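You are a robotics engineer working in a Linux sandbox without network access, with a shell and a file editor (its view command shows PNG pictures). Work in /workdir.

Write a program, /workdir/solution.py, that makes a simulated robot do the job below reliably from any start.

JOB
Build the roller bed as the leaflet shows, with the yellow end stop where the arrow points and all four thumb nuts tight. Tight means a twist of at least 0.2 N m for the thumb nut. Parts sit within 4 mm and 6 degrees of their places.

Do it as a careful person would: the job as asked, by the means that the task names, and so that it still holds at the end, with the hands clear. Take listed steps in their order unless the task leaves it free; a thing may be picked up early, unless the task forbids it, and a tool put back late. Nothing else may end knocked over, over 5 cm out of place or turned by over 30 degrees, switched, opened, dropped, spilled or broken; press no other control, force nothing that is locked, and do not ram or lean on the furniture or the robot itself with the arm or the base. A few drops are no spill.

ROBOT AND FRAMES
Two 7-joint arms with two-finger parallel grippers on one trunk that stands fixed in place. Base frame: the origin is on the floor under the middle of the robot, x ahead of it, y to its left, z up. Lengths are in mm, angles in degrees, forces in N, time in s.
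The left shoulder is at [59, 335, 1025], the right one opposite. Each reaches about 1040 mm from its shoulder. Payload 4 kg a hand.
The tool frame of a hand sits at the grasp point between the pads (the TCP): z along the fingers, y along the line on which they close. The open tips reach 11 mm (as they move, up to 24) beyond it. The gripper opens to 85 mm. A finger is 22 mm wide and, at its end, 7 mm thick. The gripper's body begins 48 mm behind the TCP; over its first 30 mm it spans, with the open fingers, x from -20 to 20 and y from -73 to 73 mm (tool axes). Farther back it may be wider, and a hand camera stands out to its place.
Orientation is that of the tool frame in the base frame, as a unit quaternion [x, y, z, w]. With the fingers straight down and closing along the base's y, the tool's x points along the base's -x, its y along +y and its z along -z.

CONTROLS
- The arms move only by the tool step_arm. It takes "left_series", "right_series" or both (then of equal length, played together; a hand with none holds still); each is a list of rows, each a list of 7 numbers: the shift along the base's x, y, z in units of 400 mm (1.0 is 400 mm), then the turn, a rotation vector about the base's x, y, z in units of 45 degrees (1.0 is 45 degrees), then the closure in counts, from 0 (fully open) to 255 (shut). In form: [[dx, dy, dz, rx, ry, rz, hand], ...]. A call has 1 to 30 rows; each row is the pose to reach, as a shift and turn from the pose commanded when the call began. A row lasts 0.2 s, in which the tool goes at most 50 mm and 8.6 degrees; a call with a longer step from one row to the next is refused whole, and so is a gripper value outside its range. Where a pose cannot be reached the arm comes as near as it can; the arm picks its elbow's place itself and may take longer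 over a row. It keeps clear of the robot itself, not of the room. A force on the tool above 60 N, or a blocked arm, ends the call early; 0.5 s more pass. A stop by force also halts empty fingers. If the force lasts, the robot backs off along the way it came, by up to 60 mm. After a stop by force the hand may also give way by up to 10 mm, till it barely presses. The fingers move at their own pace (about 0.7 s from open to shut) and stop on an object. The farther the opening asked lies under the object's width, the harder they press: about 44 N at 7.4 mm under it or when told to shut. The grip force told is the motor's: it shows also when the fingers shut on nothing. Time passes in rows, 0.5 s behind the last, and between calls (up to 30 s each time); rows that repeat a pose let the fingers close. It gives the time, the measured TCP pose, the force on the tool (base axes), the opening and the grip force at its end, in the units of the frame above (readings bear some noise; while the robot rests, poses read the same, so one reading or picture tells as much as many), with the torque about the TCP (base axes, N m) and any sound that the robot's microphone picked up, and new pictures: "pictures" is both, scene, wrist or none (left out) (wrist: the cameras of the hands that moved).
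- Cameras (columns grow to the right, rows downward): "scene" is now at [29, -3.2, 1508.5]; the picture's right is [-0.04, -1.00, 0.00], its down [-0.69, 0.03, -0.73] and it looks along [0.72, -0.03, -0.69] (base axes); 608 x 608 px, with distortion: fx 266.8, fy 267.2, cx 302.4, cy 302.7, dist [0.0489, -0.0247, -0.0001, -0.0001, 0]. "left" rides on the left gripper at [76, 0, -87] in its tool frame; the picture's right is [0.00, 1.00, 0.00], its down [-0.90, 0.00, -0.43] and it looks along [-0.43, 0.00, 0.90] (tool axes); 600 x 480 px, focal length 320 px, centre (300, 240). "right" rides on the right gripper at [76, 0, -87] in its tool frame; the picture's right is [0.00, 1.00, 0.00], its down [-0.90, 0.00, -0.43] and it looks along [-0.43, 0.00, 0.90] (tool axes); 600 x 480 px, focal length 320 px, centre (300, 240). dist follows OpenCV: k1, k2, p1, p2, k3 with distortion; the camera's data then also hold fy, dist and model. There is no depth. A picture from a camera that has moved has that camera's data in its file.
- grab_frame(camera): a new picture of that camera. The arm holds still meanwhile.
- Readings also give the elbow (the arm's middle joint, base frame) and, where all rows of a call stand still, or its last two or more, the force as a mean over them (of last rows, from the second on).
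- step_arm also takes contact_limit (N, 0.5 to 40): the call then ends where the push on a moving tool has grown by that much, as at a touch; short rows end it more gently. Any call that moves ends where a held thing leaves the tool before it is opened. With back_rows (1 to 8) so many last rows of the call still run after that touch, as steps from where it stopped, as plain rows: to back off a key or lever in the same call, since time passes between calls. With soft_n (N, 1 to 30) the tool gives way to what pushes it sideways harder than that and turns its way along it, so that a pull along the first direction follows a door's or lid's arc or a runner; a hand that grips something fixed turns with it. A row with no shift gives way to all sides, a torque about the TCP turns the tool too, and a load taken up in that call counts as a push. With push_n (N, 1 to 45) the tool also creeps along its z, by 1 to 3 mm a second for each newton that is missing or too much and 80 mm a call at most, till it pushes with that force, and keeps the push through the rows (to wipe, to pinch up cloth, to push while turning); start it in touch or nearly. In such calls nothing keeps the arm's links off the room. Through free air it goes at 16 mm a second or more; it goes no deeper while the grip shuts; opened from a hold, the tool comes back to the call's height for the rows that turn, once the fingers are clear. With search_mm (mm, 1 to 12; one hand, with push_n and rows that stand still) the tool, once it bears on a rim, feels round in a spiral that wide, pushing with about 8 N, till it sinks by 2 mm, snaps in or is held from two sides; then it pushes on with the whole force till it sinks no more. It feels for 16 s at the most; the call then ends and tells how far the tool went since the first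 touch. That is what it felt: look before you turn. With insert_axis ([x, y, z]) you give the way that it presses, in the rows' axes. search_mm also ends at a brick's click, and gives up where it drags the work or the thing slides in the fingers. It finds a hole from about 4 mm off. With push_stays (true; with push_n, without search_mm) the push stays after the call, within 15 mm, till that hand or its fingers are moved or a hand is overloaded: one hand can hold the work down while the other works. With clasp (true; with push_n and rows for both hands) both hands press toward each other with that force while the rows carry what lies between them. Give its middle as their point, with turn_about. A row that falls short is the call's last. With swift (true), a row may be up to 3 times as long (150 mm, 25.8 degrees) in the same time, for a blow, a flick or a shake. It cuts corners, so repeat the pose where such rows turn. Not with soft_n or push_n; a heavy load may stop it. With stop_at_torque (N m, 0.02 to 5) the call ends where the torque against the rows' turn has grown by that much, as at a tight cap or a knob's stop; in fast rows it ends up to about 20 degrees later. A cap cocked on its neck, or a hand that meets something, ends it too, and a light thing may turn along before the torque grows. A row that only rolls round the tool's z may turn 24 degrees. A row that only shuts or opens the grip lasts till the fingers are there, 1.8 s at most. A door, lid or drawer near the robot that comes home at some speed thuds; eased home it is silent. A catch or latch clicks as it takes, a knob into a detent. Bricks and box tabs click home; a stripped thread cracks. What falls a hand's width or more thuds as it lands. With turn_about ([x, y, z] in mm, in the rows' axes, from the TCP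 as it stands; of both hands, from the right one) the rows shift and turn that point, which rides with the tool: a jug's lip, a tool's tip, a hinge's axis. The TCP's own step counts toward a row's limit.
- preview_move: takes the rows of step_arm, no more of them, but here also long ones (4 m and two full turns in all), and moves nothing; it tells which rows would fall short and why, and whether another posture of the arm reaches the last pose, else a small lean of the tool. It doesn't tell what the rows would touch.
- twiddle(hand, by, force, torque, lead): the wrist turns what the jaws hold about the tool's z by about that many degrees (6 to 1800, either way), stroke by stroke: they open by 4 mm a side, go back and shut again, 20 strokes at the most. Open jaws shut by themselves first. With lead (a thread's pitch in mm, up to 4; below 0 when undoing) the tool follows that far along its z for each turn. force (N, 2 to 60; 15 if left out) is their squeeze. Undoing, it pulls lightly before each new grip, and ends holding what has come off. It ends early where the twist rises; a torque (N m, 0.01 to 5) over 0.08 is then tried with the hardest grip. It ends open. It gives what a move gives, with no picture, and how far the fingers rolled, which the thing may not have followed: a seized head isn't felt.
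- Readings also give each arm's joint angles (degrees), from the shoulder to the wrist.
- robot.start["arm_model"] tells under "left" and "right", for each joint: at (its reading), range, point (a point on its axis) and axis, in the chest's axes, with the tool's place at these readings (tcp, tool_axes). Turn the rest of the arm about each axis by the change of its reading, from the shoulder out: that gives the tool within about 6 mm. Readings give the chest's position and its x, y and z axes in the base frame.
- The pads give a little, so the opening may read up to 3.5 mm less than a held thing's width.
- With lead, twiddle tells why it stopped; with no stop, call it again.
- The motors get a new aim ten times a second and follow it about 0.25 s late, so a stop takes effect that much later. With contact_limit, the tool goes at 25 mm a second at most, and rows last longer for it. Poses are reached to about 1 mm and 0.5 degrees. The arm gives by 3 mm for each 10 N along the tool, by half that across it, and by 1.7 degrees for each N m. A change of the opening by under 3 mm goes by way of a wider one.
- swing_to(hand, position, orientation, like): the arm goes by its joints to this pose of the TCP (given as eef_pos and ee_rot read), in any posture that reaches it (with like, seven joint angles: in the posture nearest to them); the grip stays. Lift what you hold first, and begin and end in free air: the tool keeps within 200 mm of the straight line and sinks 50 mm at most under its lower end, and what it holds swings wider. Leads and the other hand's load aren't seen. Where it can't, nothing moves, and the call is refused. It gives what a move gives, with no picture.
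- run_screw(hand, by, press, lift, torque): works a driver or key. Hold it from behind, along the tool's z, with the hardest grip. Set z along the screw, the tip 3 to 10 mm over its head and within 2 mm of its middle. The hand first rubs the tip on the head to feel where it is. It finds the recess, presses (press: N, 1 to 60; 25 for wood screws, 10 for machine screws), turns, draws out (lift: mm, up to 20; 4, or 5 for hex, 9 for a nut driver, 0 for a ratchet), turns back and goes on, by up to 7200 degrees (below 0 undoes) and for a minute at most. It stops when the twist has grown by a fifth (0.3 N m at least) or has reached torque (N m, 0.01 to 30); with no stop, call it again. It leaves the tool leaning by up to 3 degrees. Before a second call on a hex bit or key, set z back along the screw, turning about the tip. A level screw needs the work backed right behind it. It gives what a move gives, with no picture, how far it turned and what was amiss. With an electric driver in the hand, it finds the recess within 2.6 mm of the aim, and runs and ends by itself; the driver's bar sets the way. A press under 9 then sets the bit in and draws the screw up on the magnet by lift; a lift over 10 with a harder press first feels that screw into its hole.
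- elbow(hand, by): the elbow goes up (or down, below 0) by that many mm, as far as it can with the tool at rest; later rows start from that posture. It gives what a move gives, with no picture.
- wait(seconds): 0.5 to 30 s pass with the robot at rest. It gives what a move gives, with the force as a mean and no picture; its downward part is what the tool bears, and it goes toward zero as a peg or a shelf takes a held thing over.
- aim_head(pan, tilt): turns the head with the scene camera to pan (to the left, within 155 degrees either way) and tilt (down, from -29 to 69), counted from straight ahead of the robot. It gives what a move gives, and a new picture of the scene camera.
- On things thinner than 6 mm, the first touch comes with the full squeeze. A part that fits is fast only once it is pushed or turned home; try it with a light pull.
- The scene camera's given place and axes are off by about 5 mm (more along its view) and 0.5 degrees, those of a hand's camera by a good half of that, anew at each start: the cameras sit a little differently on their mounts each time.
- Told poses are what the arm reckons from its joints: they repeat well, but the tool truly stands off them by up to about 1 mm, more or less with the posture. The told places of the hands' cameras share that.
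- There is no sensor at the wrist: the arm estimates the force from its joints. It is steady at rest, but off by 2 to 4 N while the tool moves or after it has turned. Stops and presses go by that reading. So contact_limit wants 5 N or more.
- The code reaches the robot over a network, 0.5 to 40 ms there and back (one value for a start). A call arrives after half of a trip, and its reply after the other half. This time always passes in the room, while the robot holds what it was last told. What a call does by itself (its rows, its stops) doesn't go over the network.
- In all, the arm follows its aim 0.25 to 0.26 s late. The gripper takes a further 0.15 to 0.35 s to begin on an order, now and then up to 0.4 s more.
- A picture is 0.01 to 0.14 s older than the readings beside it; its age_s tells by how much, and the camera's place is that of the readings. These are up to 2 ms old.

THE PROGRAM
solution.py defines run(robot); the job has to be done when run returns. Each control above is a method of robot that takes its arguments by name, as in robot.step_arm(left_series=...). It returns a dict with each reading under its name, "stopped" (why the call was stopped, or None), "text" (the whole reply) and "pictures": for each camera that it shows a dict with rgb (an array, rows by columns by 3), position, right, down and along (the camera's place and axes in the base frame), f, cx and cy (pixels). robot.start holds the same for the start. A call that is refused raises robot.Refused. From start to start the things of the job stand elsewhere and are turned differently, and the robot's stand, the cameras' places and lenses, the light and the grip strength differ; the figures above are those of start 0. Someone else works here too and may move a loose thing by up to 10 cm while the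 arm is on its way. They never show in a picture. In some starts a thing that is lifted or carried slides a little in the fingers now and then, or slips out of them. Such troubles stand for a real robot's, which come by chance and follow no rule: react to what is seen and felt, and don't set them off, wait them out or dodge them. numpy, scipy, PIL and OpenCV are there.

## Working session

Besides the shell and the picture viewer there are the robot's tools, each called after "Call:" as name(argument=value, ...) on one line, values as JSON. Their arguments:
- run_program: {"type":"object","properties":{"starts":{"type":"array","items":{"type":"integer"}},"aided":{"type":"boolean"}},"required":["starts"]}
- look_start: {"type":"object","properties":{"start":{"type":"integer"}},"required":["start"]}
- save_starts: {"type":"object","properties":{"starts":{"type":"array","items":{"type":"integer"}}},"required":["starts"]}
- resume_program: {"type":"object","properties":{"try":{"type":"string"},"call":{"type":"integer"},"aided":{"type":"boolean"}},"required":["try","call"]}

Start 0 reads:
clock: 0.0
left_eef_pos: [509.4, 190.7, 1022.6]
left_ee_rot: [0.0, 1.0, 0.001, 0.001]
left_contact_force: [0.0, 0.0, 0.0]
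left_wrist_torque: [0.0, 0.0, 0.0]
left_width: 85.3
left_grasp_force: 0.1
left_joint angles: [-6.4, 27.9, -37.9, 80.4, 17.3, 77.5, 148.1]
left_elbow: [252.1, 358.0, 1397.9]
right_eef_pos: [291.3, -589.5, 1085.9]
right_ee_rot: [0.0, 1.0, 0.0, 0.0]
right_contact_force: [0.0, 0.0, 0.0]
right_wrist_torque: [0.0, 0.0, 0.0]
right_width: 85.3
right_grasp_force: 0.1
right_joint angles: [-49.5, 5.1, -1.1, 93.8, 0.1, 81.1, -131.6]
right_elbow: [80.0, -362.0, 1444.0]
chest position: [0.1, -0.0, 1024.8]
chest axes: [[1.0, 0.0, 0.0], [0.0, 1.0, 0.0], [0.0, 0.0, 1.0]]
head pan, tilt: [-2.1, 43.5]
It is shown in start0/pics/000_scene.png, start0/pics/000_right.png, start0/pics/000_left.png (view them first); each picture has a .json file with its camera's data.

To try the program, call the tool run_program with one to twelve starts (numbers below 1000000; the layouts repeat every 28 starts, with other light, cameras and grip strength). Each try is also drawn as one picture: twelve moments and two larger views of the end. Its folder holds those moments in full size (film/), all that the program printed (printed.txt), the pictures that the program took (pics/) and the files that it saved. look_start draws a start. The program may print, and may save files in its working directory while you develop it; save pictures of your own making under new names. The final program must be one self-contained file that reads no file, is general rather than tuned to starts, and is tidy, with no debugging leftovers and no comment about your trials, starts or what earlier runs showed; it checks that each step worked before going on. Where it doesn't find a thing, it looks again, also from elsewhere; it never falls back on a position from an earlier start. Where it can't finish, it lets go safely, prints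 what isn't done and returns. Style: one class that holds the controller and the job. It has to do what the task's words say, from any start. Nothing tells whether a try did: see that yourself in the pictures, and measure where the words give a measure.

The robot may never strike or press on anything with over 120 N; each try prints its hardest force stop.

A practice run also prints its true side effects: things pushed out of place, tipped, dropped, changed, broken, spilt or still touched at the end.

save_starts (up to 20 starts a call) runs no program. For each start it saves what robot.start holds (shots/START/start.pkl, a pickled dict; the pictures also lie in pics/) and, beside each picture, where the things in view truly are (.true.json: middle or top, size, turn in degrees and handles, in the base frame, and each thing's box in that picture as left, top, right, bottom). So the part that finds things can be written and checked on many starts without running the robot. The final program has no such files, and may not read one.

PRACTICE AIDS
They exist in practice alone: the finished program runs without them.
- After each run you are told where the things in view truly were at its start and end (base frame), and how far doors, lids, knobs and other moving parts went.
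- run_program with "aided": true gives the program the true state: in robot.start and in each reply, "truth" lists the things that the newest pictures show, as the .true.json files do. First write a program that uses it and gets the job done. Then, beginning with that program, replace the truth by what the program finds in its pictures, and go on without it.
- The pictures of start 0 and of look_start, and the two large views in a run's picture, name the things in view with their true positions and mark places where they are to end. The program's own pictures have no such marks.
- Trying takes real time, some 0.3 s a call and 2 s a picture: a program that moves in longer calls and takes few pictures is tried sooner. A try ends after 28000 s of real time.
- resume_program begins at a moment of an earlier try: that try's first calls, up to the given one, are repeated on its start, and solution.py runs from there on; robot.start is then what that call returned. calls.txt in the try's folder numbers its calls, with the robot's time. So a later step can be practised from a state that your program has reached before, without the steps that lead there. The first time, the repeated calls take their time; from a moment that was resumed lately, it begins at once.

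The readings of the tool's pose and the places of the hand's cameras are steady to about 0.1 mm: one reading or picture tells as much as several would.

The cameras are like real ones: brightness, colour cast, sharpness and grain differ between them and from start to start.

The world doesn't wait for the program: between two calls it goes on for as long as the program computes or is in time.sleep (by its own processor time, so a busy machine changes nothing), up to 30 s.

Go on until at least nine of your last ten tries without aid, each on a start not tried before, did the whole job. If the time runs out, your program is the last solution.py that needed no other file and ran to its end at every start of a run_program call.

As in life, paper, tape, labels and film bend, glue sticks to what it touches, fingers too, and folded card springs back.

```bash
cd /workdir; ls -laR . | head -50; cat start0/pics/*.json; nproc; free -g
```

```text
.:
total 16
drwxr-xr-x  4 agent agent 4096 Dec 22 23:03 .
drwxr-xr-x 22 root  root  4096 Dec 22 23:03 ..
drwxr-xr-x  2 agent agent 4096 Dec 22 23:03 pics
drwxr-xr-x  3 agent agent 4096 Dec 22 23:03 start0

./pics:
total 8
drwxr-xr-x 2 agent agent 4096 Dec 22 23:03 .
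drwxr-xr-x 4 agent agent 4096 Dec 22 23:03 ..

./start0:
total 12
drwxr-xr-x 3 agent agent 4096 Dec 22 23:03 .
drwxr-xr-x 4 agent agent 4096 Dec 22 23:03 ..
drwxr-xr-x 2 agent agent 4096 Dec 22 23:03 pics

./start0/pics:
total 1056
drwxr-xr-x 2 agent agent   4096 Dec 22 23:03 .
drwxr-xr-x 3 agent agent   4096 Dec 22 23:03 ..
-rw-r--r-- 1 agent agent    193 Jan  1  1970 000_left.json
-rw-r--r-- 1 agent agent 310659 Jan  1  1970 000_left.png
-rw-r--r-- 1 agent agent    193 Jan  1  1970 000_right.json
-rw-r--r-- 1 agent agent 345155 Jan  1  1970 000_right.png
-rw-r--r-- 1 agent agent    275 Jan  1  1970 000_scene.json
-rw-r--r-- 1 agent agent 399122 Jan  1  1970 000_scene.png
{"position": [432.9, 190.4, 1108.8], "right": [-0.0001, 1.0, 0.0038], "down": [0.9026, -0.0015, 0.4305], "along": [0.4305, 0.0034, -0.9026], "f": 319.5, "cx": 300.0, "cy": 240.0, "age_s": 0.05}{"position": [214.5, -589.7, 1172.7], "right": [-0.0005, 1.0, 0.002], "down": [0.9031, -0.0003, 0.4293], "along": [0.4293, 0.002, -0.9031], "f": 319.5, "cx": 300.0, "cy": 240.0, "age_s": 0.019}{"position": [29.0, -3.2, 1508.5], "right": [-0.0367, -0.9993, 0.0], "down": [-0.6881, 0.0253, -0.7252], "along": [0.7247, -0.0266, -0.6886], "f": 266.8, "cx": 302.4, "cy": 302.7, "fy": 267.2, "dist": [0.0489, -0.0247, -0.0001, -0.0001, 0], "model": "radial", "age_s": 0.033}2
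               total        used        free      shared  buff/cache   available
Mem:               3           0           3           0           0           3
Swap:              0           0           0
```

View /workdir/start0/pics/000_scene.png

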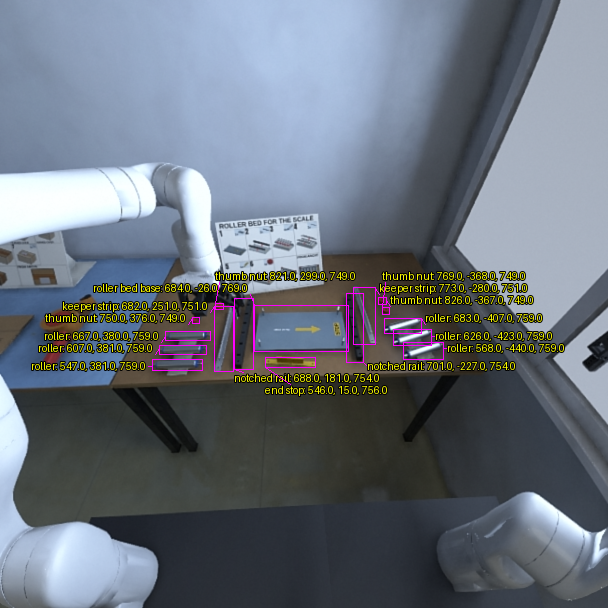

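View /workdir/start0/pics/000_left.png

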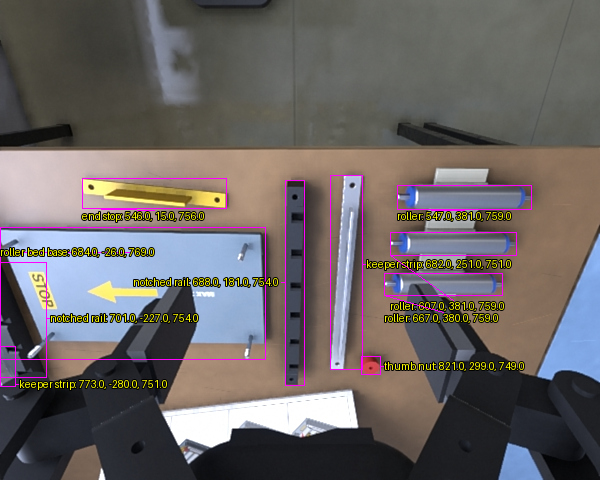

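View /workdir/start0/pics/000_right.png

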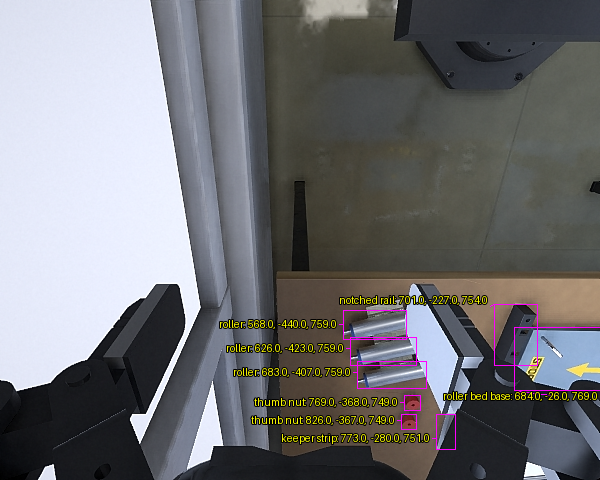

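Call:
save_starts(starts=[0,1,2,3,4,5,6,7,8,9,10,11,12,13])

```text
shots/0: start.pkl, pics/000_scene.true.json, pics/000_right.true.json, pics/000_left.true.json
shots/1: start.pkl, pics/000_scene.true.json, pics/000_right.true.json, pics/000_left.true.json
shots/2: start.pkl, pics/000_scene.true.json, pics/000_right.true.json, pics/000_left.true.json
shots/3: start.pkl, pics/000_scene.true.json, pics/000_right.true.json, pics/000_left.true.json
shots/4: start.pkl, pics/000_scene.true.json, pics/000_right.true.json, pics/000_left.true.json
shots/5: start.pkl, pics/000_scene.true.json, pics/000_right.true.json, pics/000_left.true.json
shots/6: start.pkl, pics/000_scene.true.json, pics/000_right.true.json, pics/000_left.true.json
shots/7: start.pkl, pics/000_scene.true.json, pics/000_right.true.json, pics/000_left.true.json
shots/8: start.pkl, pics/000_scene.true.json, pics/000_right.true.json, pics/000_left.true.json
shots/9: start.pkl, pics/000_scene.true.json, pics/000_right.true.json, pics/000_left.true.json
shots/10: start.pkl, pics/000_scene.true.json, pics/000_right.true.json, pics/000_left.true.json
shots/11: start.pkl, pics/000_scene.true.json, pics/000_right.true.json, pics/000_left.true.json
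shots/12: start.pkl, pics/000_scene.true.json, pics/000_right.true.json, pics/000_left.true.json
shots/13: start.pkl, pics/000_scene.true.json, pics/000_right.true.json, pics/000_left.true.json
```

Call:
look_start(start=1)

```text
clock: 0.0
left_eef_pos: [442.6, 125.1, 1075.8]
left_ee_rot: [0.0, 1.0, 0.0, 0.0]
left_contact_force: [0.0, 0.0, 0.0]
left_wrist_torque: [0.0, 0.0, 0.0]
left_width: 85.1
left_grasp_force: 0.1
left_joint angles: [6.7, 19.7, -31.0, 80.0, 10.1, 83.1, 142.5]
left_elbow: [199.0, 320.0, 1422.1]
right_eef_pos: [417.1, -192.8, 1078.7]
right_ee_rot: [0.0, 1.0, 0.001, 0.0]
right_contact_force: [0.0, 0.0, 0.0]
right_wrist_torque: [0.0, 0.0, 0.0]
right_width: 85.1
right_grasp_force: 0.1
right_joint angles: [-15.5, 14.8, -47.0, 88.3, 10.8, 81.6, 147.9]
right_elbow: [157.2, -364.9, 1432.9]
chest position: [0.0, -0.1, 1024.8]
chest axes: [[1.0, 0.0, 0.0], [0.0, 1.0, 0.0], [0.0, 0.0, 1.0]]
head pan, tilt: [-2.7, 48.3]
pictures: runs/002_start1/pics/000_scene.png, runs/002_start1/pics/000_right.png, runs/002_start1/pics/000_left.png
```

```bash
cd /workdir; ls -R shots/0 runs; python3 -c "
import json,pickle
d=json.load(open('shots/0/pics/000_scene.true.json'))
print(json.dumps(d)[:9000])
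s=pickle.load(open('shots/0/start.pkl','rb'))
for k,v in s.items():
    if k!='pictures': print(k,':',v)
print({k:{a:(b if a!='rgb' else b.shape) for a,b in v.items()} for k,v in s['pictures'].items()})
"; python3 -V; pip list 2>/dev/null
```

```text
runs:
002_start1

runs/002_start1:
pics

runs/002_start1/pics:
000_left.json
000_left.png
000_right.json
000_right.png
000_scene.json
000_scene.png

shots/0:
pics
start.pkl

shots/0/pics:
000_left.json
000_left.png
000_left.true.json
000_right.json
000_right.png
000_right.true.json
000_scene.json
000_scene.png
000_scene.true.json
{"time_s": 0.0, "things": [{"name": "roller bed base", "centre": [684.0, -26.0, 769.0], "size": [330.0, 180.0, 57.0], "yaw": -91.0, "tilt": 0, "foot_top_z": [740.0, 797.0], "box": [254, 305, 348, 351]}, {"name": "notched rail", "centre": [688.0, 181.0, 754.0], "size": [314.0, 20.0, 28.0], "yaw": -2.0, "tilt": 0, "foot_top_z": [740.0, 768.0], "box": [234, 298, 253, 369]}, {"name": "keeper strip", "centre": [682.0, 251.0, 751.0], "size": [314.0, 20.0, 22.0], "yaw": -1.0, "tilt": 0, "foot_top_z": [740.0, 762.0], "box": [214, 306, 233, 371]}, {"name": "notched rail", "centre": [701.0, -227.0, 754.0], "size": [314.0, 20.0, 28.0], "yaw": -3.0, "tilt": 0, "foot_top_z": [740.0, 768.0], "box": [346, 293, 363, 362]}, {"name": "keeper strip", "centre": [773.0, -280.0, 751.0], "size": [314.0, 20.0, 22.0], "yaw": 1.0, "tilt": 0, "foot_top_z": [740.0, 762.0], "box": [353, 287, 375, 344]}, {"name": "roller", "centre": [547.0, 381.0, 759.0], "size": [154.0, 27.0, 27.0], "yaw": -91.0, "tilt": 0, "foot_top_z": [745.0, 772.0], "box": [152, 359, 202, 370]}, {"name": "roller", "centre": [607.0, 381.0, 759.0], "size": [154.0, 27.0, 27.0], "yaw": -91.0, "tilt": 0, "foot_top_z": [745.0, 772.0], "box": [159, 345, 206, 354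]}, {"name": "roller", "centre": [667.0, 380.0, 759.0], "size": [154.0, 27.0, 27.0], "yaw": -91.0, "tilt": 0, "foot_top_z": [745.0, 772.0], "box": [165, 331, 210, 340]}, {"name": "roller", "centre": [568.0, -440.0, 759.0], "size": [154.0, 27.0, 27.0], "yaw": -74.0, "tilt": 0, "foot_top_z": [745.0, 772.0], "box": [403, 342, 443, 359]}, {"name": "roller", "centre": [626.0, -423.0, 759.0], "size": [154.0, 27.0, 27.0], "yaw": -74.0, "tilt": 0, "foot_top_z": [745.0, 772.0], "box": [393, 329, 431, 345]}, {"name": "roller", "centre": [683.0, -407.0, 759.0], "size": [154.0, 27.0, 27.0], "yaw": -74.0, "tilt": 0, "foot_top_z": [745.0, 772.0], "box": [384, 318, 421, 333]}, {"name": "end stop", "centre": [546.0, 15.0, 756.0], "size": [170.0, 18.0, 32.0], "yaw": -96.0, "tilt": 0, "foot_top_z": [740.0, 772.0], "box": [265, 357, 315, 367]}, {"name": "thumb nut", "centre": [821.0, 299.0, 749.0], "size": [27.0, 27.0, 18.0], "yaw": 4.0, "tilt": 0, "foot_top_z": [740.0, 758.0], "box": [215, 303, 223, 309]}, {"name": "thumb nut", "centre": [750.0, 376.0, 749.0], "size": [27.0, 27.0, 18.0], "yaw": 15.0, "tilt": 0, "foot_top_z": [740.0, 758.0], "box": [192, 317, 199, 323]}, {"name": "thumb nut", "centre": [826.0, -367.0, 749.0], "size": [27.0, 27.0, 18.0], "yaw": -19.0, "tilt": 0, "foot_top_z": [740.0, 758.0], "box": [378, 297, 386, 304]}, {"name": "thumb nut", "centre": [769.0, -368.0, 749.0], "size": [27.0, 27.0, 18.0], "yaw": 12.0, "tilt": 0, "foot_top_z": [740.0, 758.0], "box": [382, 307, 389, 314]}]}
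stopped : None
text : clock: 0.0
left_eef_pos: [509.4, 190.7, 1022.6]
left_ee_rot: [0.0, 1.0, 0.001, 0.001]
left_contact_force: [0.0, 0.0, 0.0]
left_wrist_torque: [0.0, 0.0, 0.0]
left_width: 85.3
left_grasp_force: 0.1
left_joint angles: [-6.4, 27.9, -37.9, 80.4, 17.3, 77.5, 148.1]
left_elbow: [252.1, 358.0, 1397.9]
right_eef_pos: [291.3, -589.5, 1085.9]
right_ee_rot: [0.0, 1.0, 0.0, 0.0]
right_contact_force: [0.0, 0.0, 0.0]
right_wrist_torque: [0.0, 0.0, 0.0]
right_width: 85.3
right_grasp_force: 0.1
right_joint angles: [-49.5, 5.1, -1.1, 93.8, 0.1, 81.1, -131.6]
right_elbow: [80.0, -362.0, 1444.0]
chest position: [0.1, -0.0, 1024.8]
chest axes: [[1.0, 0.0, 0.0], [0.0, 1.0, 0.0], [0.0, 0.0, 1.0]]
head pan, tilt: [-2.1, 43.5]
clock : 0.0
left_eef_pos : [509.4, 190.7, 1022.6]
left_ee_rot : [0.0, 1.0, 0.001, 0.001]
left_contact_force : [0.0, 0.0, 0.0]
left_wrist_torque : [0.0, 0.0, 0.0]
left_width : 85.3
left_grasp_force : 0.1
left_joint angles : [-6.4, 27.9, -37.9, 80.4, 17.3, 77.5, 148.1]
left_elbow : [252.1, 358.0, 1397.9]
right_eef_pos : [291.3, -589.5, 1085.9]
right_ee_rot : [0.0, 1.0, 0.0, 0.0]
right_contact_force : [0.0, 0.0, 0.0]
right_wrist_torque : [0.0, 0.0, 0.0]
right_width : 85.3
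right_grasp_force : 0.1
right_joint angles : [-49.5, 5.1, -1.1, 93.8, 0.1, 81.1, -131.6]
right_elbow : [80.0, -362.0, 1444.0]
chest position : [0.1, -0.0, 1024.8]
chest axes : [[1.0, 0.0, 0.0], [0.0, 1.0, 0.0], [0.0, 0.0, 1.0]]
head pan, tilt : [-2.1, 43.5]
arm_model : {'left': {'at': [-6.39, 27.93, -37.9, 80.35, 17.25, 77.52, 148.05], 'range': [[-175.0, 175.0], [-126.0, 126.0], [-175.0, 175.0], [2.0, 145.0], [-175.0, 175.0], [-117.0, 117.0], [-175.0, 175.0]], 'point': [[60.0, 330.0, -128.4], [59.4, 335.3, 0.0], [156.6, 352.6, 185.9], [251.7, 358.2, 373.6], [421.5, 245.2, 330.3], [509.1, 190.3, 307.4], [509.2, 190.4, 140.0]], 'axis': [[0.0, 0.0, -1.0], [-0.1113, 0.9938, 0.0], [0.4655, 0.0521, 0.8835], [0.4516, 0.8446, -0.2878], [0.8284, -0.5167, -0.2163], [0.5295, 0.8483, 0.0019], [0.0009, 0.0017, -1.0]], 'slides': [False, False, False, False, False, False, False], 'tcp': [509.3, 190.7, -2.1], 'tool_axes': [[-1.0, 0.0004, -0.0009], [0.0004, 1.0, 0.0017], [0.0009, 0.0017, -1.0]]}, 'right': {'at': [-49.49, 5.11, -1.1, 93.78, 0.1, 81.12, -131.61], 'range': [[-175.0, 175.0], [-126.0, 126.0], [-175.0, 175.0], [2.0, 145.0], [-175.0, 175.0], [-117.0, 117.0], [-175.0, 175.0]], 'point': [[60.0, -330.0, -128.4], [55.9, -333.5, 0.0], [63.2, -351.9, 209.5], [80.2, -361.9, 419.1], [221.7, -511.6, 386.9], [291.3, -589.7, 370.5], [291.4, -589.6, 203.1]], 'axis': [[0.0, 0.0, 1.0], [0.7603, 0.6495, 0.0], [-0.0578, 0.0677, -0.996], [0.7478, 0.6639, 0.0017], [-0.6562, 0.7386, 0.1545], [0.7476, 0.6641, 0.0], [0.0001, -0.0002, 1.0]], 'slides': [False, False, False, False, False, False, False], 'tcp': [291.4, -589.6, 61.0], 'tool_axes': [[-1.0, -0.0001, 0.0001], [-0.0001, 1.0, 0.0002], [-0.0001, 0.0002, -1.0]]}}
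{'scene': {'position': array([  29. ,   -3.2, 1508.5]), 'right': array([-0.0367, -0.9993,  0.    ]), 'down': array([-0.6881,  0.0253, -0.7252]), 'along': array([ 0.7247, -0.0266, -0.6886]), 'f': 266.8, 'cx': 302.4, 'cy': 302.7, 'fy': 267.2, 'dist': array([ 0.0489, -0.0247, -0.0001, -0.0001,  0.    ]), 'model': 'radial', 'age_s': 0.033, 'rgb': (608, 608, 3)}, 'right': {'position': array([ 214.5, -589.7, 1172.7]), 'right': array([-5.e-04,  1.e+00,  2.e-03]), 'down': array([ 9.031e-01, -3.000e-04,  4.293e-01]), 'along': array([ 0.4293,  0.002 , -0.9031]), 'f': 319.5, 'cx': 300.0, 'cy': 240.0, 'age_s': 0.019, 'rgb': (480, 600, 3)}, 'left': {'position': array([ 432.9,  190.4, 1108.8]), 'right': array([-1.0e-04,  1.0e+00,  3.8e-03]), 'down': array([ 0.9026, -0.0015,  0.4305]), 'along': array([ 0.4305,  0.0034, -0.9026]), 'f': 319.5, 'cx': 300.0, 'cy': 240.0, 'age_s': 0.05, 'rgb': (480, 600, 3)}}
Python 3.13.15
```

View /workdir/runs/002_start1/pics/000_scene.png

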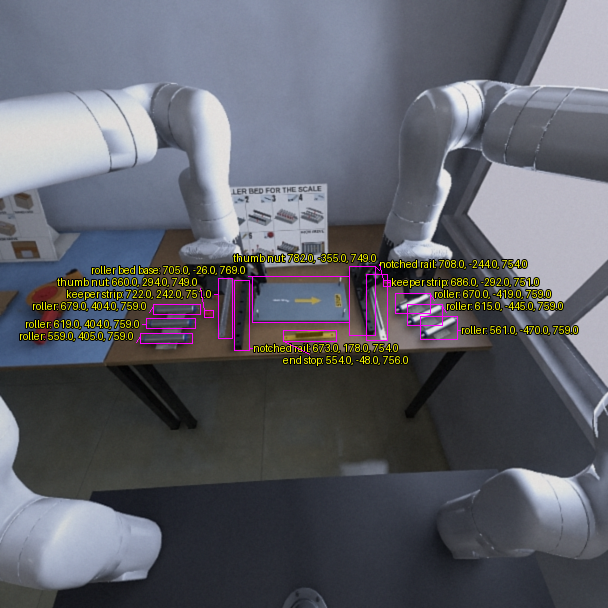

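Call:
save_starts(starts=[14,15,16,17,18,19,20,21,22,23,24,25,26,27])

```text
shots/14: start.pkl, pics/000_scene.true.json, pics/000_right.true.json, pics/000_left.true.json
shots/15: start.pkl, pics/000_scene.true.json, pics/000_right.true.json, pics/000_left.true.json
shots/16: start.pkl, pics/000_scene.true.json, pics/000_right.true.json, pics/000_left.true.json
shots/17: start.pkl, pics/000_scene.true.json, pics/000_right.true.json, pics/000_left.true.json
shots/18: start.pkl, pics/000_scene.true.json, pics/000_right.true.json, pics/000_left.true.json
shots/19: start.pkl, pics/000_scene.true.json, pics/000_right.true.json, pics/000_left.true.json
shots/20: start.pkl, pics/000_scene.true.json, pics/000_right.true.json, pics/000_left.true.json
shots/21: start.pkl, pics/000_scene.true.json, pics/000_right.true.json, pics/000_left.true.json
shots/22: start.pkl, pics/000_scene.true.json, pics/000_right.true.json, pics/000_left.true.json
shots/23: start.pkl, pics/000_scene.true.json, pics/000_right.true.json, pics/000_left.true.json
shots/24: start.pkl, pics/000_scene.true.json, pics/000_right.true.json, pics/000_left.true.json
shots/25: start.pkl, pics/000_scene.true.json, pics/000_right.true.json, pics/000_left.true.json
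shots/26: start.pkl, pics/000_scene.true.json, pics/000_right.true.json, pics/000_left.true.json
shots/27: start.pkl, pics/000_scene.true.json, pics/000_right.true.json, pics/000_left.true.json
```

```bash
cd /workdir; cat > lay.py <<'E'
import json,pickle,numpy as np,cv2
def things(s):
    T=[]
    for c in ('scene','left','right'):
        for t in json.load(open(f'shots/{s}/pics/000_{c}.true.json'))['things']:
            if not any(u['name']==t['name'] and u['centre']==t['centre'] for u in T): T.append(t)
    return T
if __name__=='__main__':
    ims=[];ims2=[]
    for s in range(28):
        T=things(s)
        im=np.full((200,440,3),255,np.uint8)
        for t in T:
            c=np.array(t['centre'][:2]);a=np.radians(t['yaw']);u=np.array([np.cos(a),np.sin(a)]);v=np.array([-u[1],u[0]])
            P=[c+u*i*t['size'][0]/2+v*j*t['size'][1]/2 for i,j in((1,1),(1,-1),(-1,-1),(-1,1))]
            P=np.array([[220-p[1]/3,(1000-p[0])/3] for p in P])
            col={'roller bed base':(200,120,0),'notched rail':(0,0,0),'keeper strip':(150,150,150),'roller':(255,0,0),'end stop':(0,200,220),'thumb nut':(0,0,255)}.get(t['name'],(0,255,0))
            cv2.polylines(im,[(P*16).astype(np.int32)],True,col,1,cv2.LINE_AA,4)
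        cv2.putText(im,f'{s} n={len(T)}',(3,15),0,.5,(0,0,0))
        cv2.rectangle(im,(0,0),(439,199),(0,0,0))
        ims.append(im)
        st=pickle.load(open(f'shots/{s}/start.pkl','rb'))
        b=[t for t in T if t['name']=='roller bed base'][0]
        print(s,b['centre'],b['size'],b['yaw'],b['foot_top_z'],st['left_eef_pos'],st['right_eef_pos'],st['chest position'],st['head pan, tilt'],st['pictures']['scene']['position'],st['pictures']['left']['f'],set((t['name'],tuple(t['size'])) for t in T if t['name'] not in('roller bed base',)) if s<3 else '')
        ims2.append(cv2.resize(st['pictures']['scene']['rgb'][170:410,100:500,::-1],None,fx=1.2,fy=1.2))
    cv2.imwrite('pics/lay.png',np.vstack([np.hstack(ims[i*4:i*4+4]) for i in range(7)]))
    cv2.imwrite('pics/lay2.png',np.vstack([np.hstack(ims2[i*4:i*4+4]) for i in range(7)]))
E
python3 lay.py
```

```text
0 [684.0, -26.0, 769.0] [330.0, 180.0, 57.0] -91.0 [740.0, 797.0] [509.4, 190.7, 1022.6] [291.3, -589.5, 1085.9] [0.1, -0.0, 1024.8] [-2.1, 43.5] [  29.    -3.2 1508.5] 319.5 {('thumb nut', (27.0, 27.0, 18.0)), ('roller', (154.0, 27.0, 27.0)), ('notched rail', (314.0, 20.0, 28.0)), ('end stop', (170.0, 18.0, 32.0)), ('keeper strip', (314.0, 20.0, 22.0))}
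1 [705.0, -26.0, 769.0] [330.0, 180.0, 57.0] -93.0 [740.0, 797.0] [442.6, 125.1, 1075.8] [417.1, -192.8, 1078.7] [0.0, -0.1, 1024.8] [-2.7, 48.3] [  24.8   -3.8 1501.6] 319.5 {('thumb nut', (27.0, 27.0, 18.0)), ('roller', (154.0, 27.0, 27.0)), ('notched rail', (314.0, 20.0, 28.0)), ('end stop', (170.0, 18.0, 32.0)), ('keeper strip', (314.0, 20.0, 22.0))}
2 [697.0, -41.0, 769.0] [330.0, 180.0, 57.0] -89.0 [740.0, 797.0] [516.2, 169.9, 1017.5] [469.4, -273.8, 1075.9] [0.0, 0.1, 1024.8] [-3.2, 50.1] [  23.1   -4.4 1499.1] 319.5 {('thumb nut', (27.0, 27.0, 18.0)), ('roller', (154.0, 27.0, 27.0)), ('notched rail', (314.0, 20.0, 28.0)), ('end stop', (170.0, 18.0, 32.0)), ('keeper strip', (314.0, 20.0, 22.0))}
3 [690.0, -32.0, 769.0] [330.0, 180.0, 57.0] -94.0 [740.0, 797.0] [516.9, 167.6, 984.9] [460.6, -288.8, 1052.4] [-0.1, 0.0, 1024.8] [-2.4, 48.4] [  24.7   -3.4 1501.4] 319.5 
4 [716.0, -19.0, 769.0] [330.0, 180.0, 57.0] -89.0 [740.0, 797.0] [437.1, 141.6, 1086.6] [497.5, -218.9, 1015.5] [-0.0, 0.0, 1024.8] [1.5, 40.9] [  31.     2.3 1512.5] 319.5 
5 [703.0, -18.0, 769.0] [330.0, 180.0, 57.0] -83.0 [740.0, 797.0] [513.5, 178.6, 998.7] [498.5, -216.3, 997.2] [-0.0, 0.0, 1024.7] [1.7, 45.4] [  27.5    2.5 1505.8] 319.5 
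6 [691.0, -37.0, 769.0] [330.0, 180.0, 57.0] -85.0 [740.0, 797.0] [432.8, 153.2, 1064.1] [459.7, -289.0, 1052.8] [0.1, -0.1, 1024.9] [-3.6, 52.8] [  23.    -4.9 1491.9] 319.5 
7 [698.0, -27.0, 769.0] [330.0, 180.0, 57.0] -95.0 [740.0, 797.0] [525.7, 137.9, 1017.7] [481.1, -252.7, 1057.2] [0.0, -0.0, 1024.9] [-4.9, 45.7] [  26.9   -7.2 1505.3] 319.5 
8 [692.0, -6.0, 769.0] [330.0, 180.0, 57.0] -90.0 [740.0, 797.0] [500.6, 212.1, 1007.6] [483.1, -249.6, 1052.5] [-0.1, 0.0, 1024.9] [-2.9, 37.9] [  33.1   -4.6 1517.1] 319.5 
9 [708.0, -23.0, 769.0] [330.0, 180.0, 57.0] -85.0 [740.0, 797.0] [436.1, 146.1, 1082.8] [476.2, -262.2, 1024.6] [0.1, -0.0, 1024.8] [-1.9, 55.2] [  18.    -2.5 1492.3] 319.5 
10 [690.0, -14.0, 769.0] [330.0, 180.0, 57.0] -88.0 [740.0, 797.0] [511.4, 184.9, 992.4] [458.7, -292.5, 1082.6] [0.0, 0.1, 1024.7] [-1.2, 40.7] [  31.2   -1.9 1512.8] 319.5 
11 [711.0, -31.0, 769.0] [330.0, 180.0, 57.0] -85.0 [740.0, 797.0] [527.5, 130.0, 990.3] [467.2, -277.6, 1018.7] [0.1, -0.0, 1024.9] [-0.1, 46.9] [ 2.8100e+01 -2.0000e-01  1.5015e+03] 319.5 
12 [695.0, -17.0, 769.0] [330.0, 180.0, 57.0] -82.0 [740.0, 797.0] [524.6, 142.5, 997.7] [522.8, -347.4, 997.4] [0.1, -0.2, 1024.7] [0.3, 42.4] [3.0000e+01 5.0000e-01 1.5102e+03] 319.5 
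13 [698.0, -31.0, 769.0] [330.0, 180.0, 57.0] -90.0 [740.0, 797.0] [435.9, 146.4, 1076.3] [418.0, -192.8, 1084.4] [-0.0, -0.1, 1024.9] [-1.0, 56.8] [ 1.6100e+01 -1.2000e+00  1.4902e+03] 319.5 
14 [697.0, -18.0, 769.0] [330.0, 180.0, 57.0] -81.0 [740.0, 797.0] [441.2, 129.5, 1079.1] [472.1, -268.3, 1038.6] [-0.3, 0.1, 1024.7] [-0.2, 49.0] [ 2.4200e+01 -3.0000e-01  1.5006e+03] 319.5 
15 [692.0, -12.0, 769.0] [330.0, 180.0, 57.0] -94.0 [740.0, 797.0] [521.2, 155.1, 990.3] [462.7, -285.4, 1059.7] [0.0, 0.1, 1024.7] [-2.0, 58.6] [  14.    -2.4 1487.9] 319.5 
16 [715.0, -30.0, 769.0] [330.0, 180.0, 57.0] -86.0 [740.0, 797.0] [434.0, 151.3, 1055.6] [491.7, -231.6, 982.2] [0.0, 0.0, 1024.9] [-3.2, 51.6] [  21.5   -4.3 1497. ] 319.5 
17 [699.0, -11.0, 769.0] [330.0, 180.0, 57.0] -93.0 [740.0, 797.0] [528.7, 125.4, 992.5] [454.1, -298.8, 1046.6] [0.2, -0.0, 1024.9] [-3.8, 56.7] [  16.1   -4.9 1490.3] 319.5 
18 [735.0, -36.0, 769.0] [330.0, 180.0, 57.0] -85.0 [740.0, 797.0] [432.6, 155.4, 1083.7] [455.8, -296.2, 1081.7] [-0.1, 0.2, 1024.8] [-6.4, 43.9] [  28.2   -9.5 1507.9] 319.5 
19 [687.0, -17.0, 769.0] [330.0, 180.0, 57.0] -92.0 [740.0, 797.0] [441.9, 127.3, 1050.6] [467.4, -275.6, 1076.4] [-0.1, -0.1, 1024.6] [-0.6, 46.3] [ 2.6700e+01 -9.0000e-01  1.5044e+03] 319.5 
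20 [719.0, -25.0, 769.0] [330.0, 180.0, 57.0] -91.0 [740.0, 797.0] [445.1, 113.2, 1035.2] [473.3, -267.5, 1057.0] [-0.1, 0.0, 1024.9] [-3.0, 48.0] [  25.1   -4.3 1502.1] 319.5 
21 [684.0, -33.0, 769.0] [330.0, 180.0, 57.0] -89.0 [740.0, 797.0] [530.8, 117.6, 1021.7] [557.1, -359.2, 1007.1] [0.1, -0.0, 1024.8] [-2.3, 52.2] [  21.1   -3.1 1496.2] 319.5 
22 [728.0, -38.0, 769.0] [330.0, 180.0, 57.0] -91.0 [740.0, 797.0] [526.2, 135.7, 978.5] [476.1, -261.9, 1075.1] [0.1, 0.1, 1024.9] [-6.0, 47.5] [  25.1   -8.6 1502.7] 319.5 
23 [704.0, -33.0, 769.0] [330.0, 180.0, 57.0] -92.0 [740.0, 797.0] [509.0, 189.9, 978.3] [483.4, -248.8, 1042.7] [0.1, 0.1, 1024.7] [-1.4, 45.7] [  27.2   -2.1 1505.4] 319.5 
24 [706.0, -35.0, 769.0] [330.0, 180.0, 57.0] -96.0 [740.0, 797.0] [511.0, 183.6, 981.8] [487.0, -241.6, 998.4] [-0.1, 0.0, 1024.9] [0.9, 47.2] [2.5900e+01 1.2000e+00 1.5032e+03] 319.5 
25 [693.0, -34.0, 769.0] [330.0, 180.0, 57.0] -84.0 [740.0, 797.0] [521.8, 152.2, 1012.3] [501.4, -209.3, 1052.4] [0.1, 0.2, 1024.6] [1.1, 50.4] [2.2900e+01 1.4000e+00 1.4987e+03] 319.5 
26 [708.0, -10.0, 769.0] [330.0, 180.0, 57.0] -89.0 [740.0, 797.0] [447.2, 105.5, 1039.3] [473.9, -267.7, 1081.1] [0.1, 0.0, 1024.9] [0.7, 44.6] [2.8100e+01 1.1000e+00 1.5068e+03] 319.5 
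27 [685.0, -15.0, 769.0] [330.0, 180.0, 57.0] -94.0 [740.0, 797.0] [497.7, 218.3, 1033.0] [474.2, -265.8, 1039.7] [-0.0, -0.2, 1024.8] [-1.7, 51.7] [  21.6   -2.3 1496.8] 319.5 
```

View /workdir/pics/lay.png

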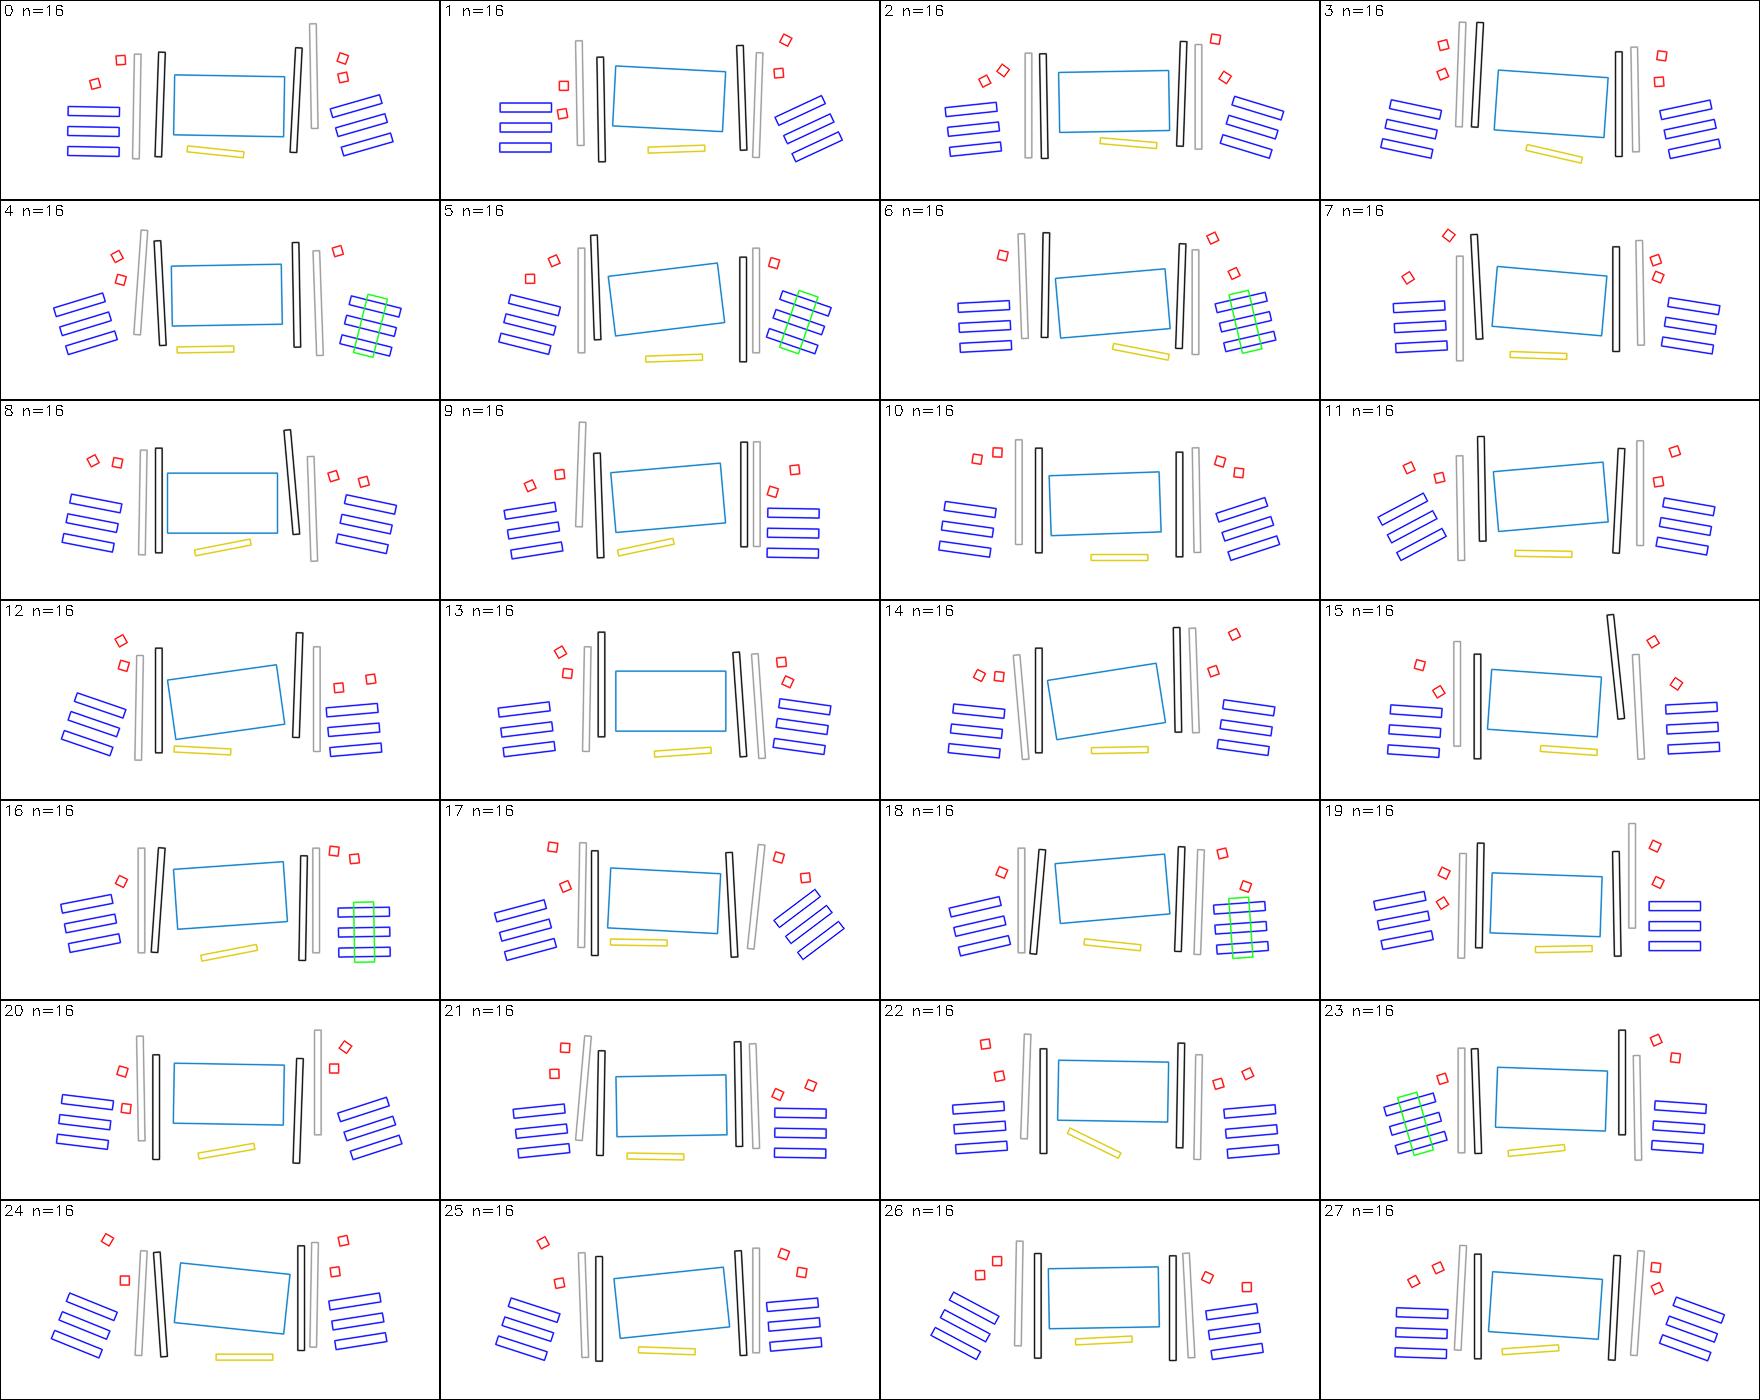

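View /workdir/pics/lay2.png

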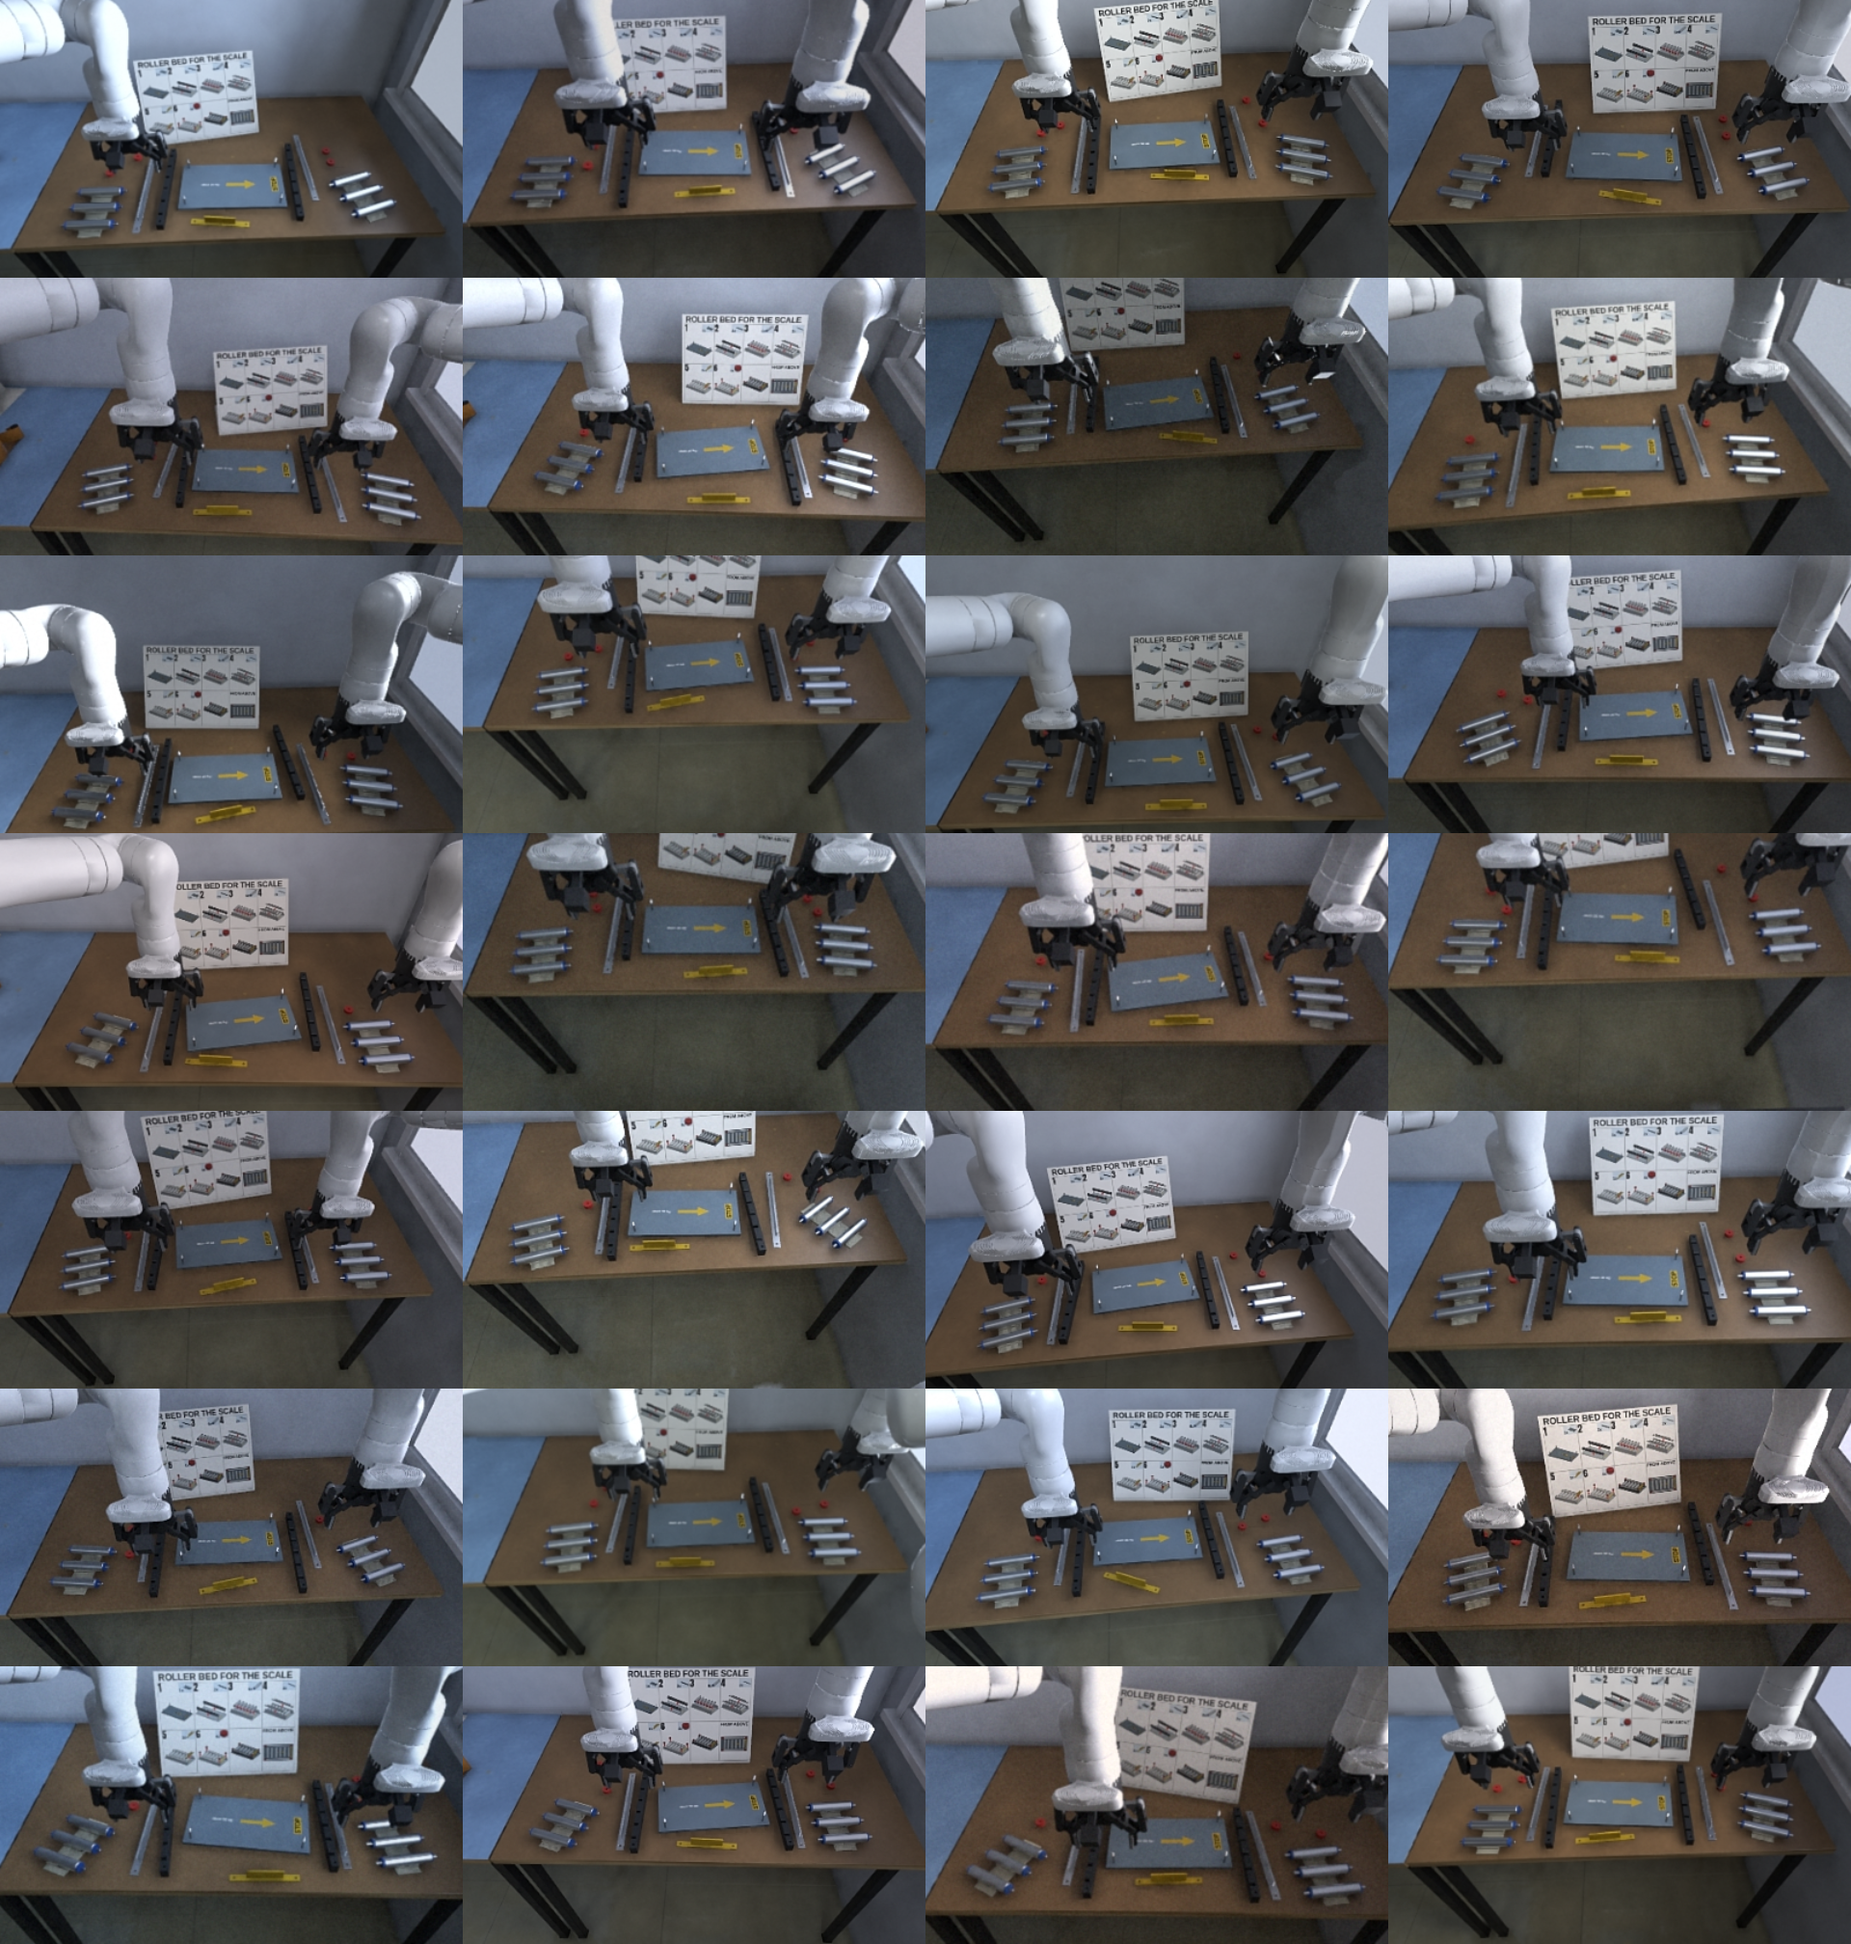

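```bash
cd /workdir; cat > lib0.py <<'E'
import numpy as np, pickle, cv2
from scipy.spatial.transform import Rotation as Rot, Slerp
DOWN=Rot.from_quat([0,1,0,0])
def ori(yaw=0,pitch=0):
    return Rot.from_euler('z',yaw,degrees=True)*Rot.from_euler('y',-pitch,degrees=True)*DOWN
class R:
    def __init__(s,robot):
        s.r=robot; s.last=robot.start; s.g={'left':0,'right':0}; s.n=0
    def pose(s,h):
        return np.array(s.last[h+'_eef_pos'],float),Rot.from_quat(s.last[h+'_ee_rot'])
    def go(s,h,p,R=None,g=None,step=45,astep=8,hold=0,**kw):
        p0,R0=s.pose(h)
        if R is None: R=R0
        if g is not None: s.g[h]=g
        d=np.array(p,float)-p0; rv=(R*R0.inv()).as_rotvec(degrees=True)
        n=int(max(1,np.ceil(np.linalg.norm(d)/step),np.ceil(np.linalg.norm(rv)/astep)))
        rows=[list(d*k/n/400)+list(rv*k/n/45)+[s.g[h]] for k in range(1,n+1)]
        rows+=[rows[-1]]*hold
        s.last=s.r.step_arm(**{h+'_series':[[float(x) for x in r] for r in rows]},**kw)
        s.show(h)
        return s.last
    def show(s,h):
        l=s.last
        print(h,'t',l['clock'],l[h+'_eef_pos'],l[h+'_ee_rot'],'F',l[h+'_contact_force'],'T',l[h+'_wrist_torque'],'w',l[h+'_width'],l[h+'_grasp_force'],'J',l[h+'_joint angles'],'stop',l['stopped'])
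    def pic(s,c,name=None):
        r=s.r.grab_frame(camera=c)
        p=r['pictures'][c]
        pickle.dump({'pic':p,'truth':r.get('truth'),'pose':None if c=='scene' else (s.last[c+'_eef_pos'],s.last[c+'_ee_rot'])},open(f'{name or s.n}.pkl','wb')); s.n+=1
        return r
E
cat lib0.py > solution.py; cat >> solution.py <<'E'
def run(robot):
    r=R(robot)
    print(robot.start.get('truth'))
    r.go('left',[600,150,1000],ori(0,30))
    x=r.pic('left'); print(x.keys(), x['text'])
    r.go('left',[760,80,930],ori(0,45))
    r.pic('left')
    r.go('left',[830,150,900],ori(0,45))
    r.pic('left')
    r.go('left',[830,0,900],ori(0,45))
    r.pic('left')
    r.go('left',[650,0,950],ori(0,0))
    r.pic('left')
    r.go('left',[650,210,900],ori(0,0))
    r.pic('left')
    r.go('left',[600,380,880],ori(0,0))
    r.pic('left')
    r.go('left',[750,330,830],ori(0,0))
    r.pic('left')
    print(r.last['text'])
E
```

```text
(no output)
```

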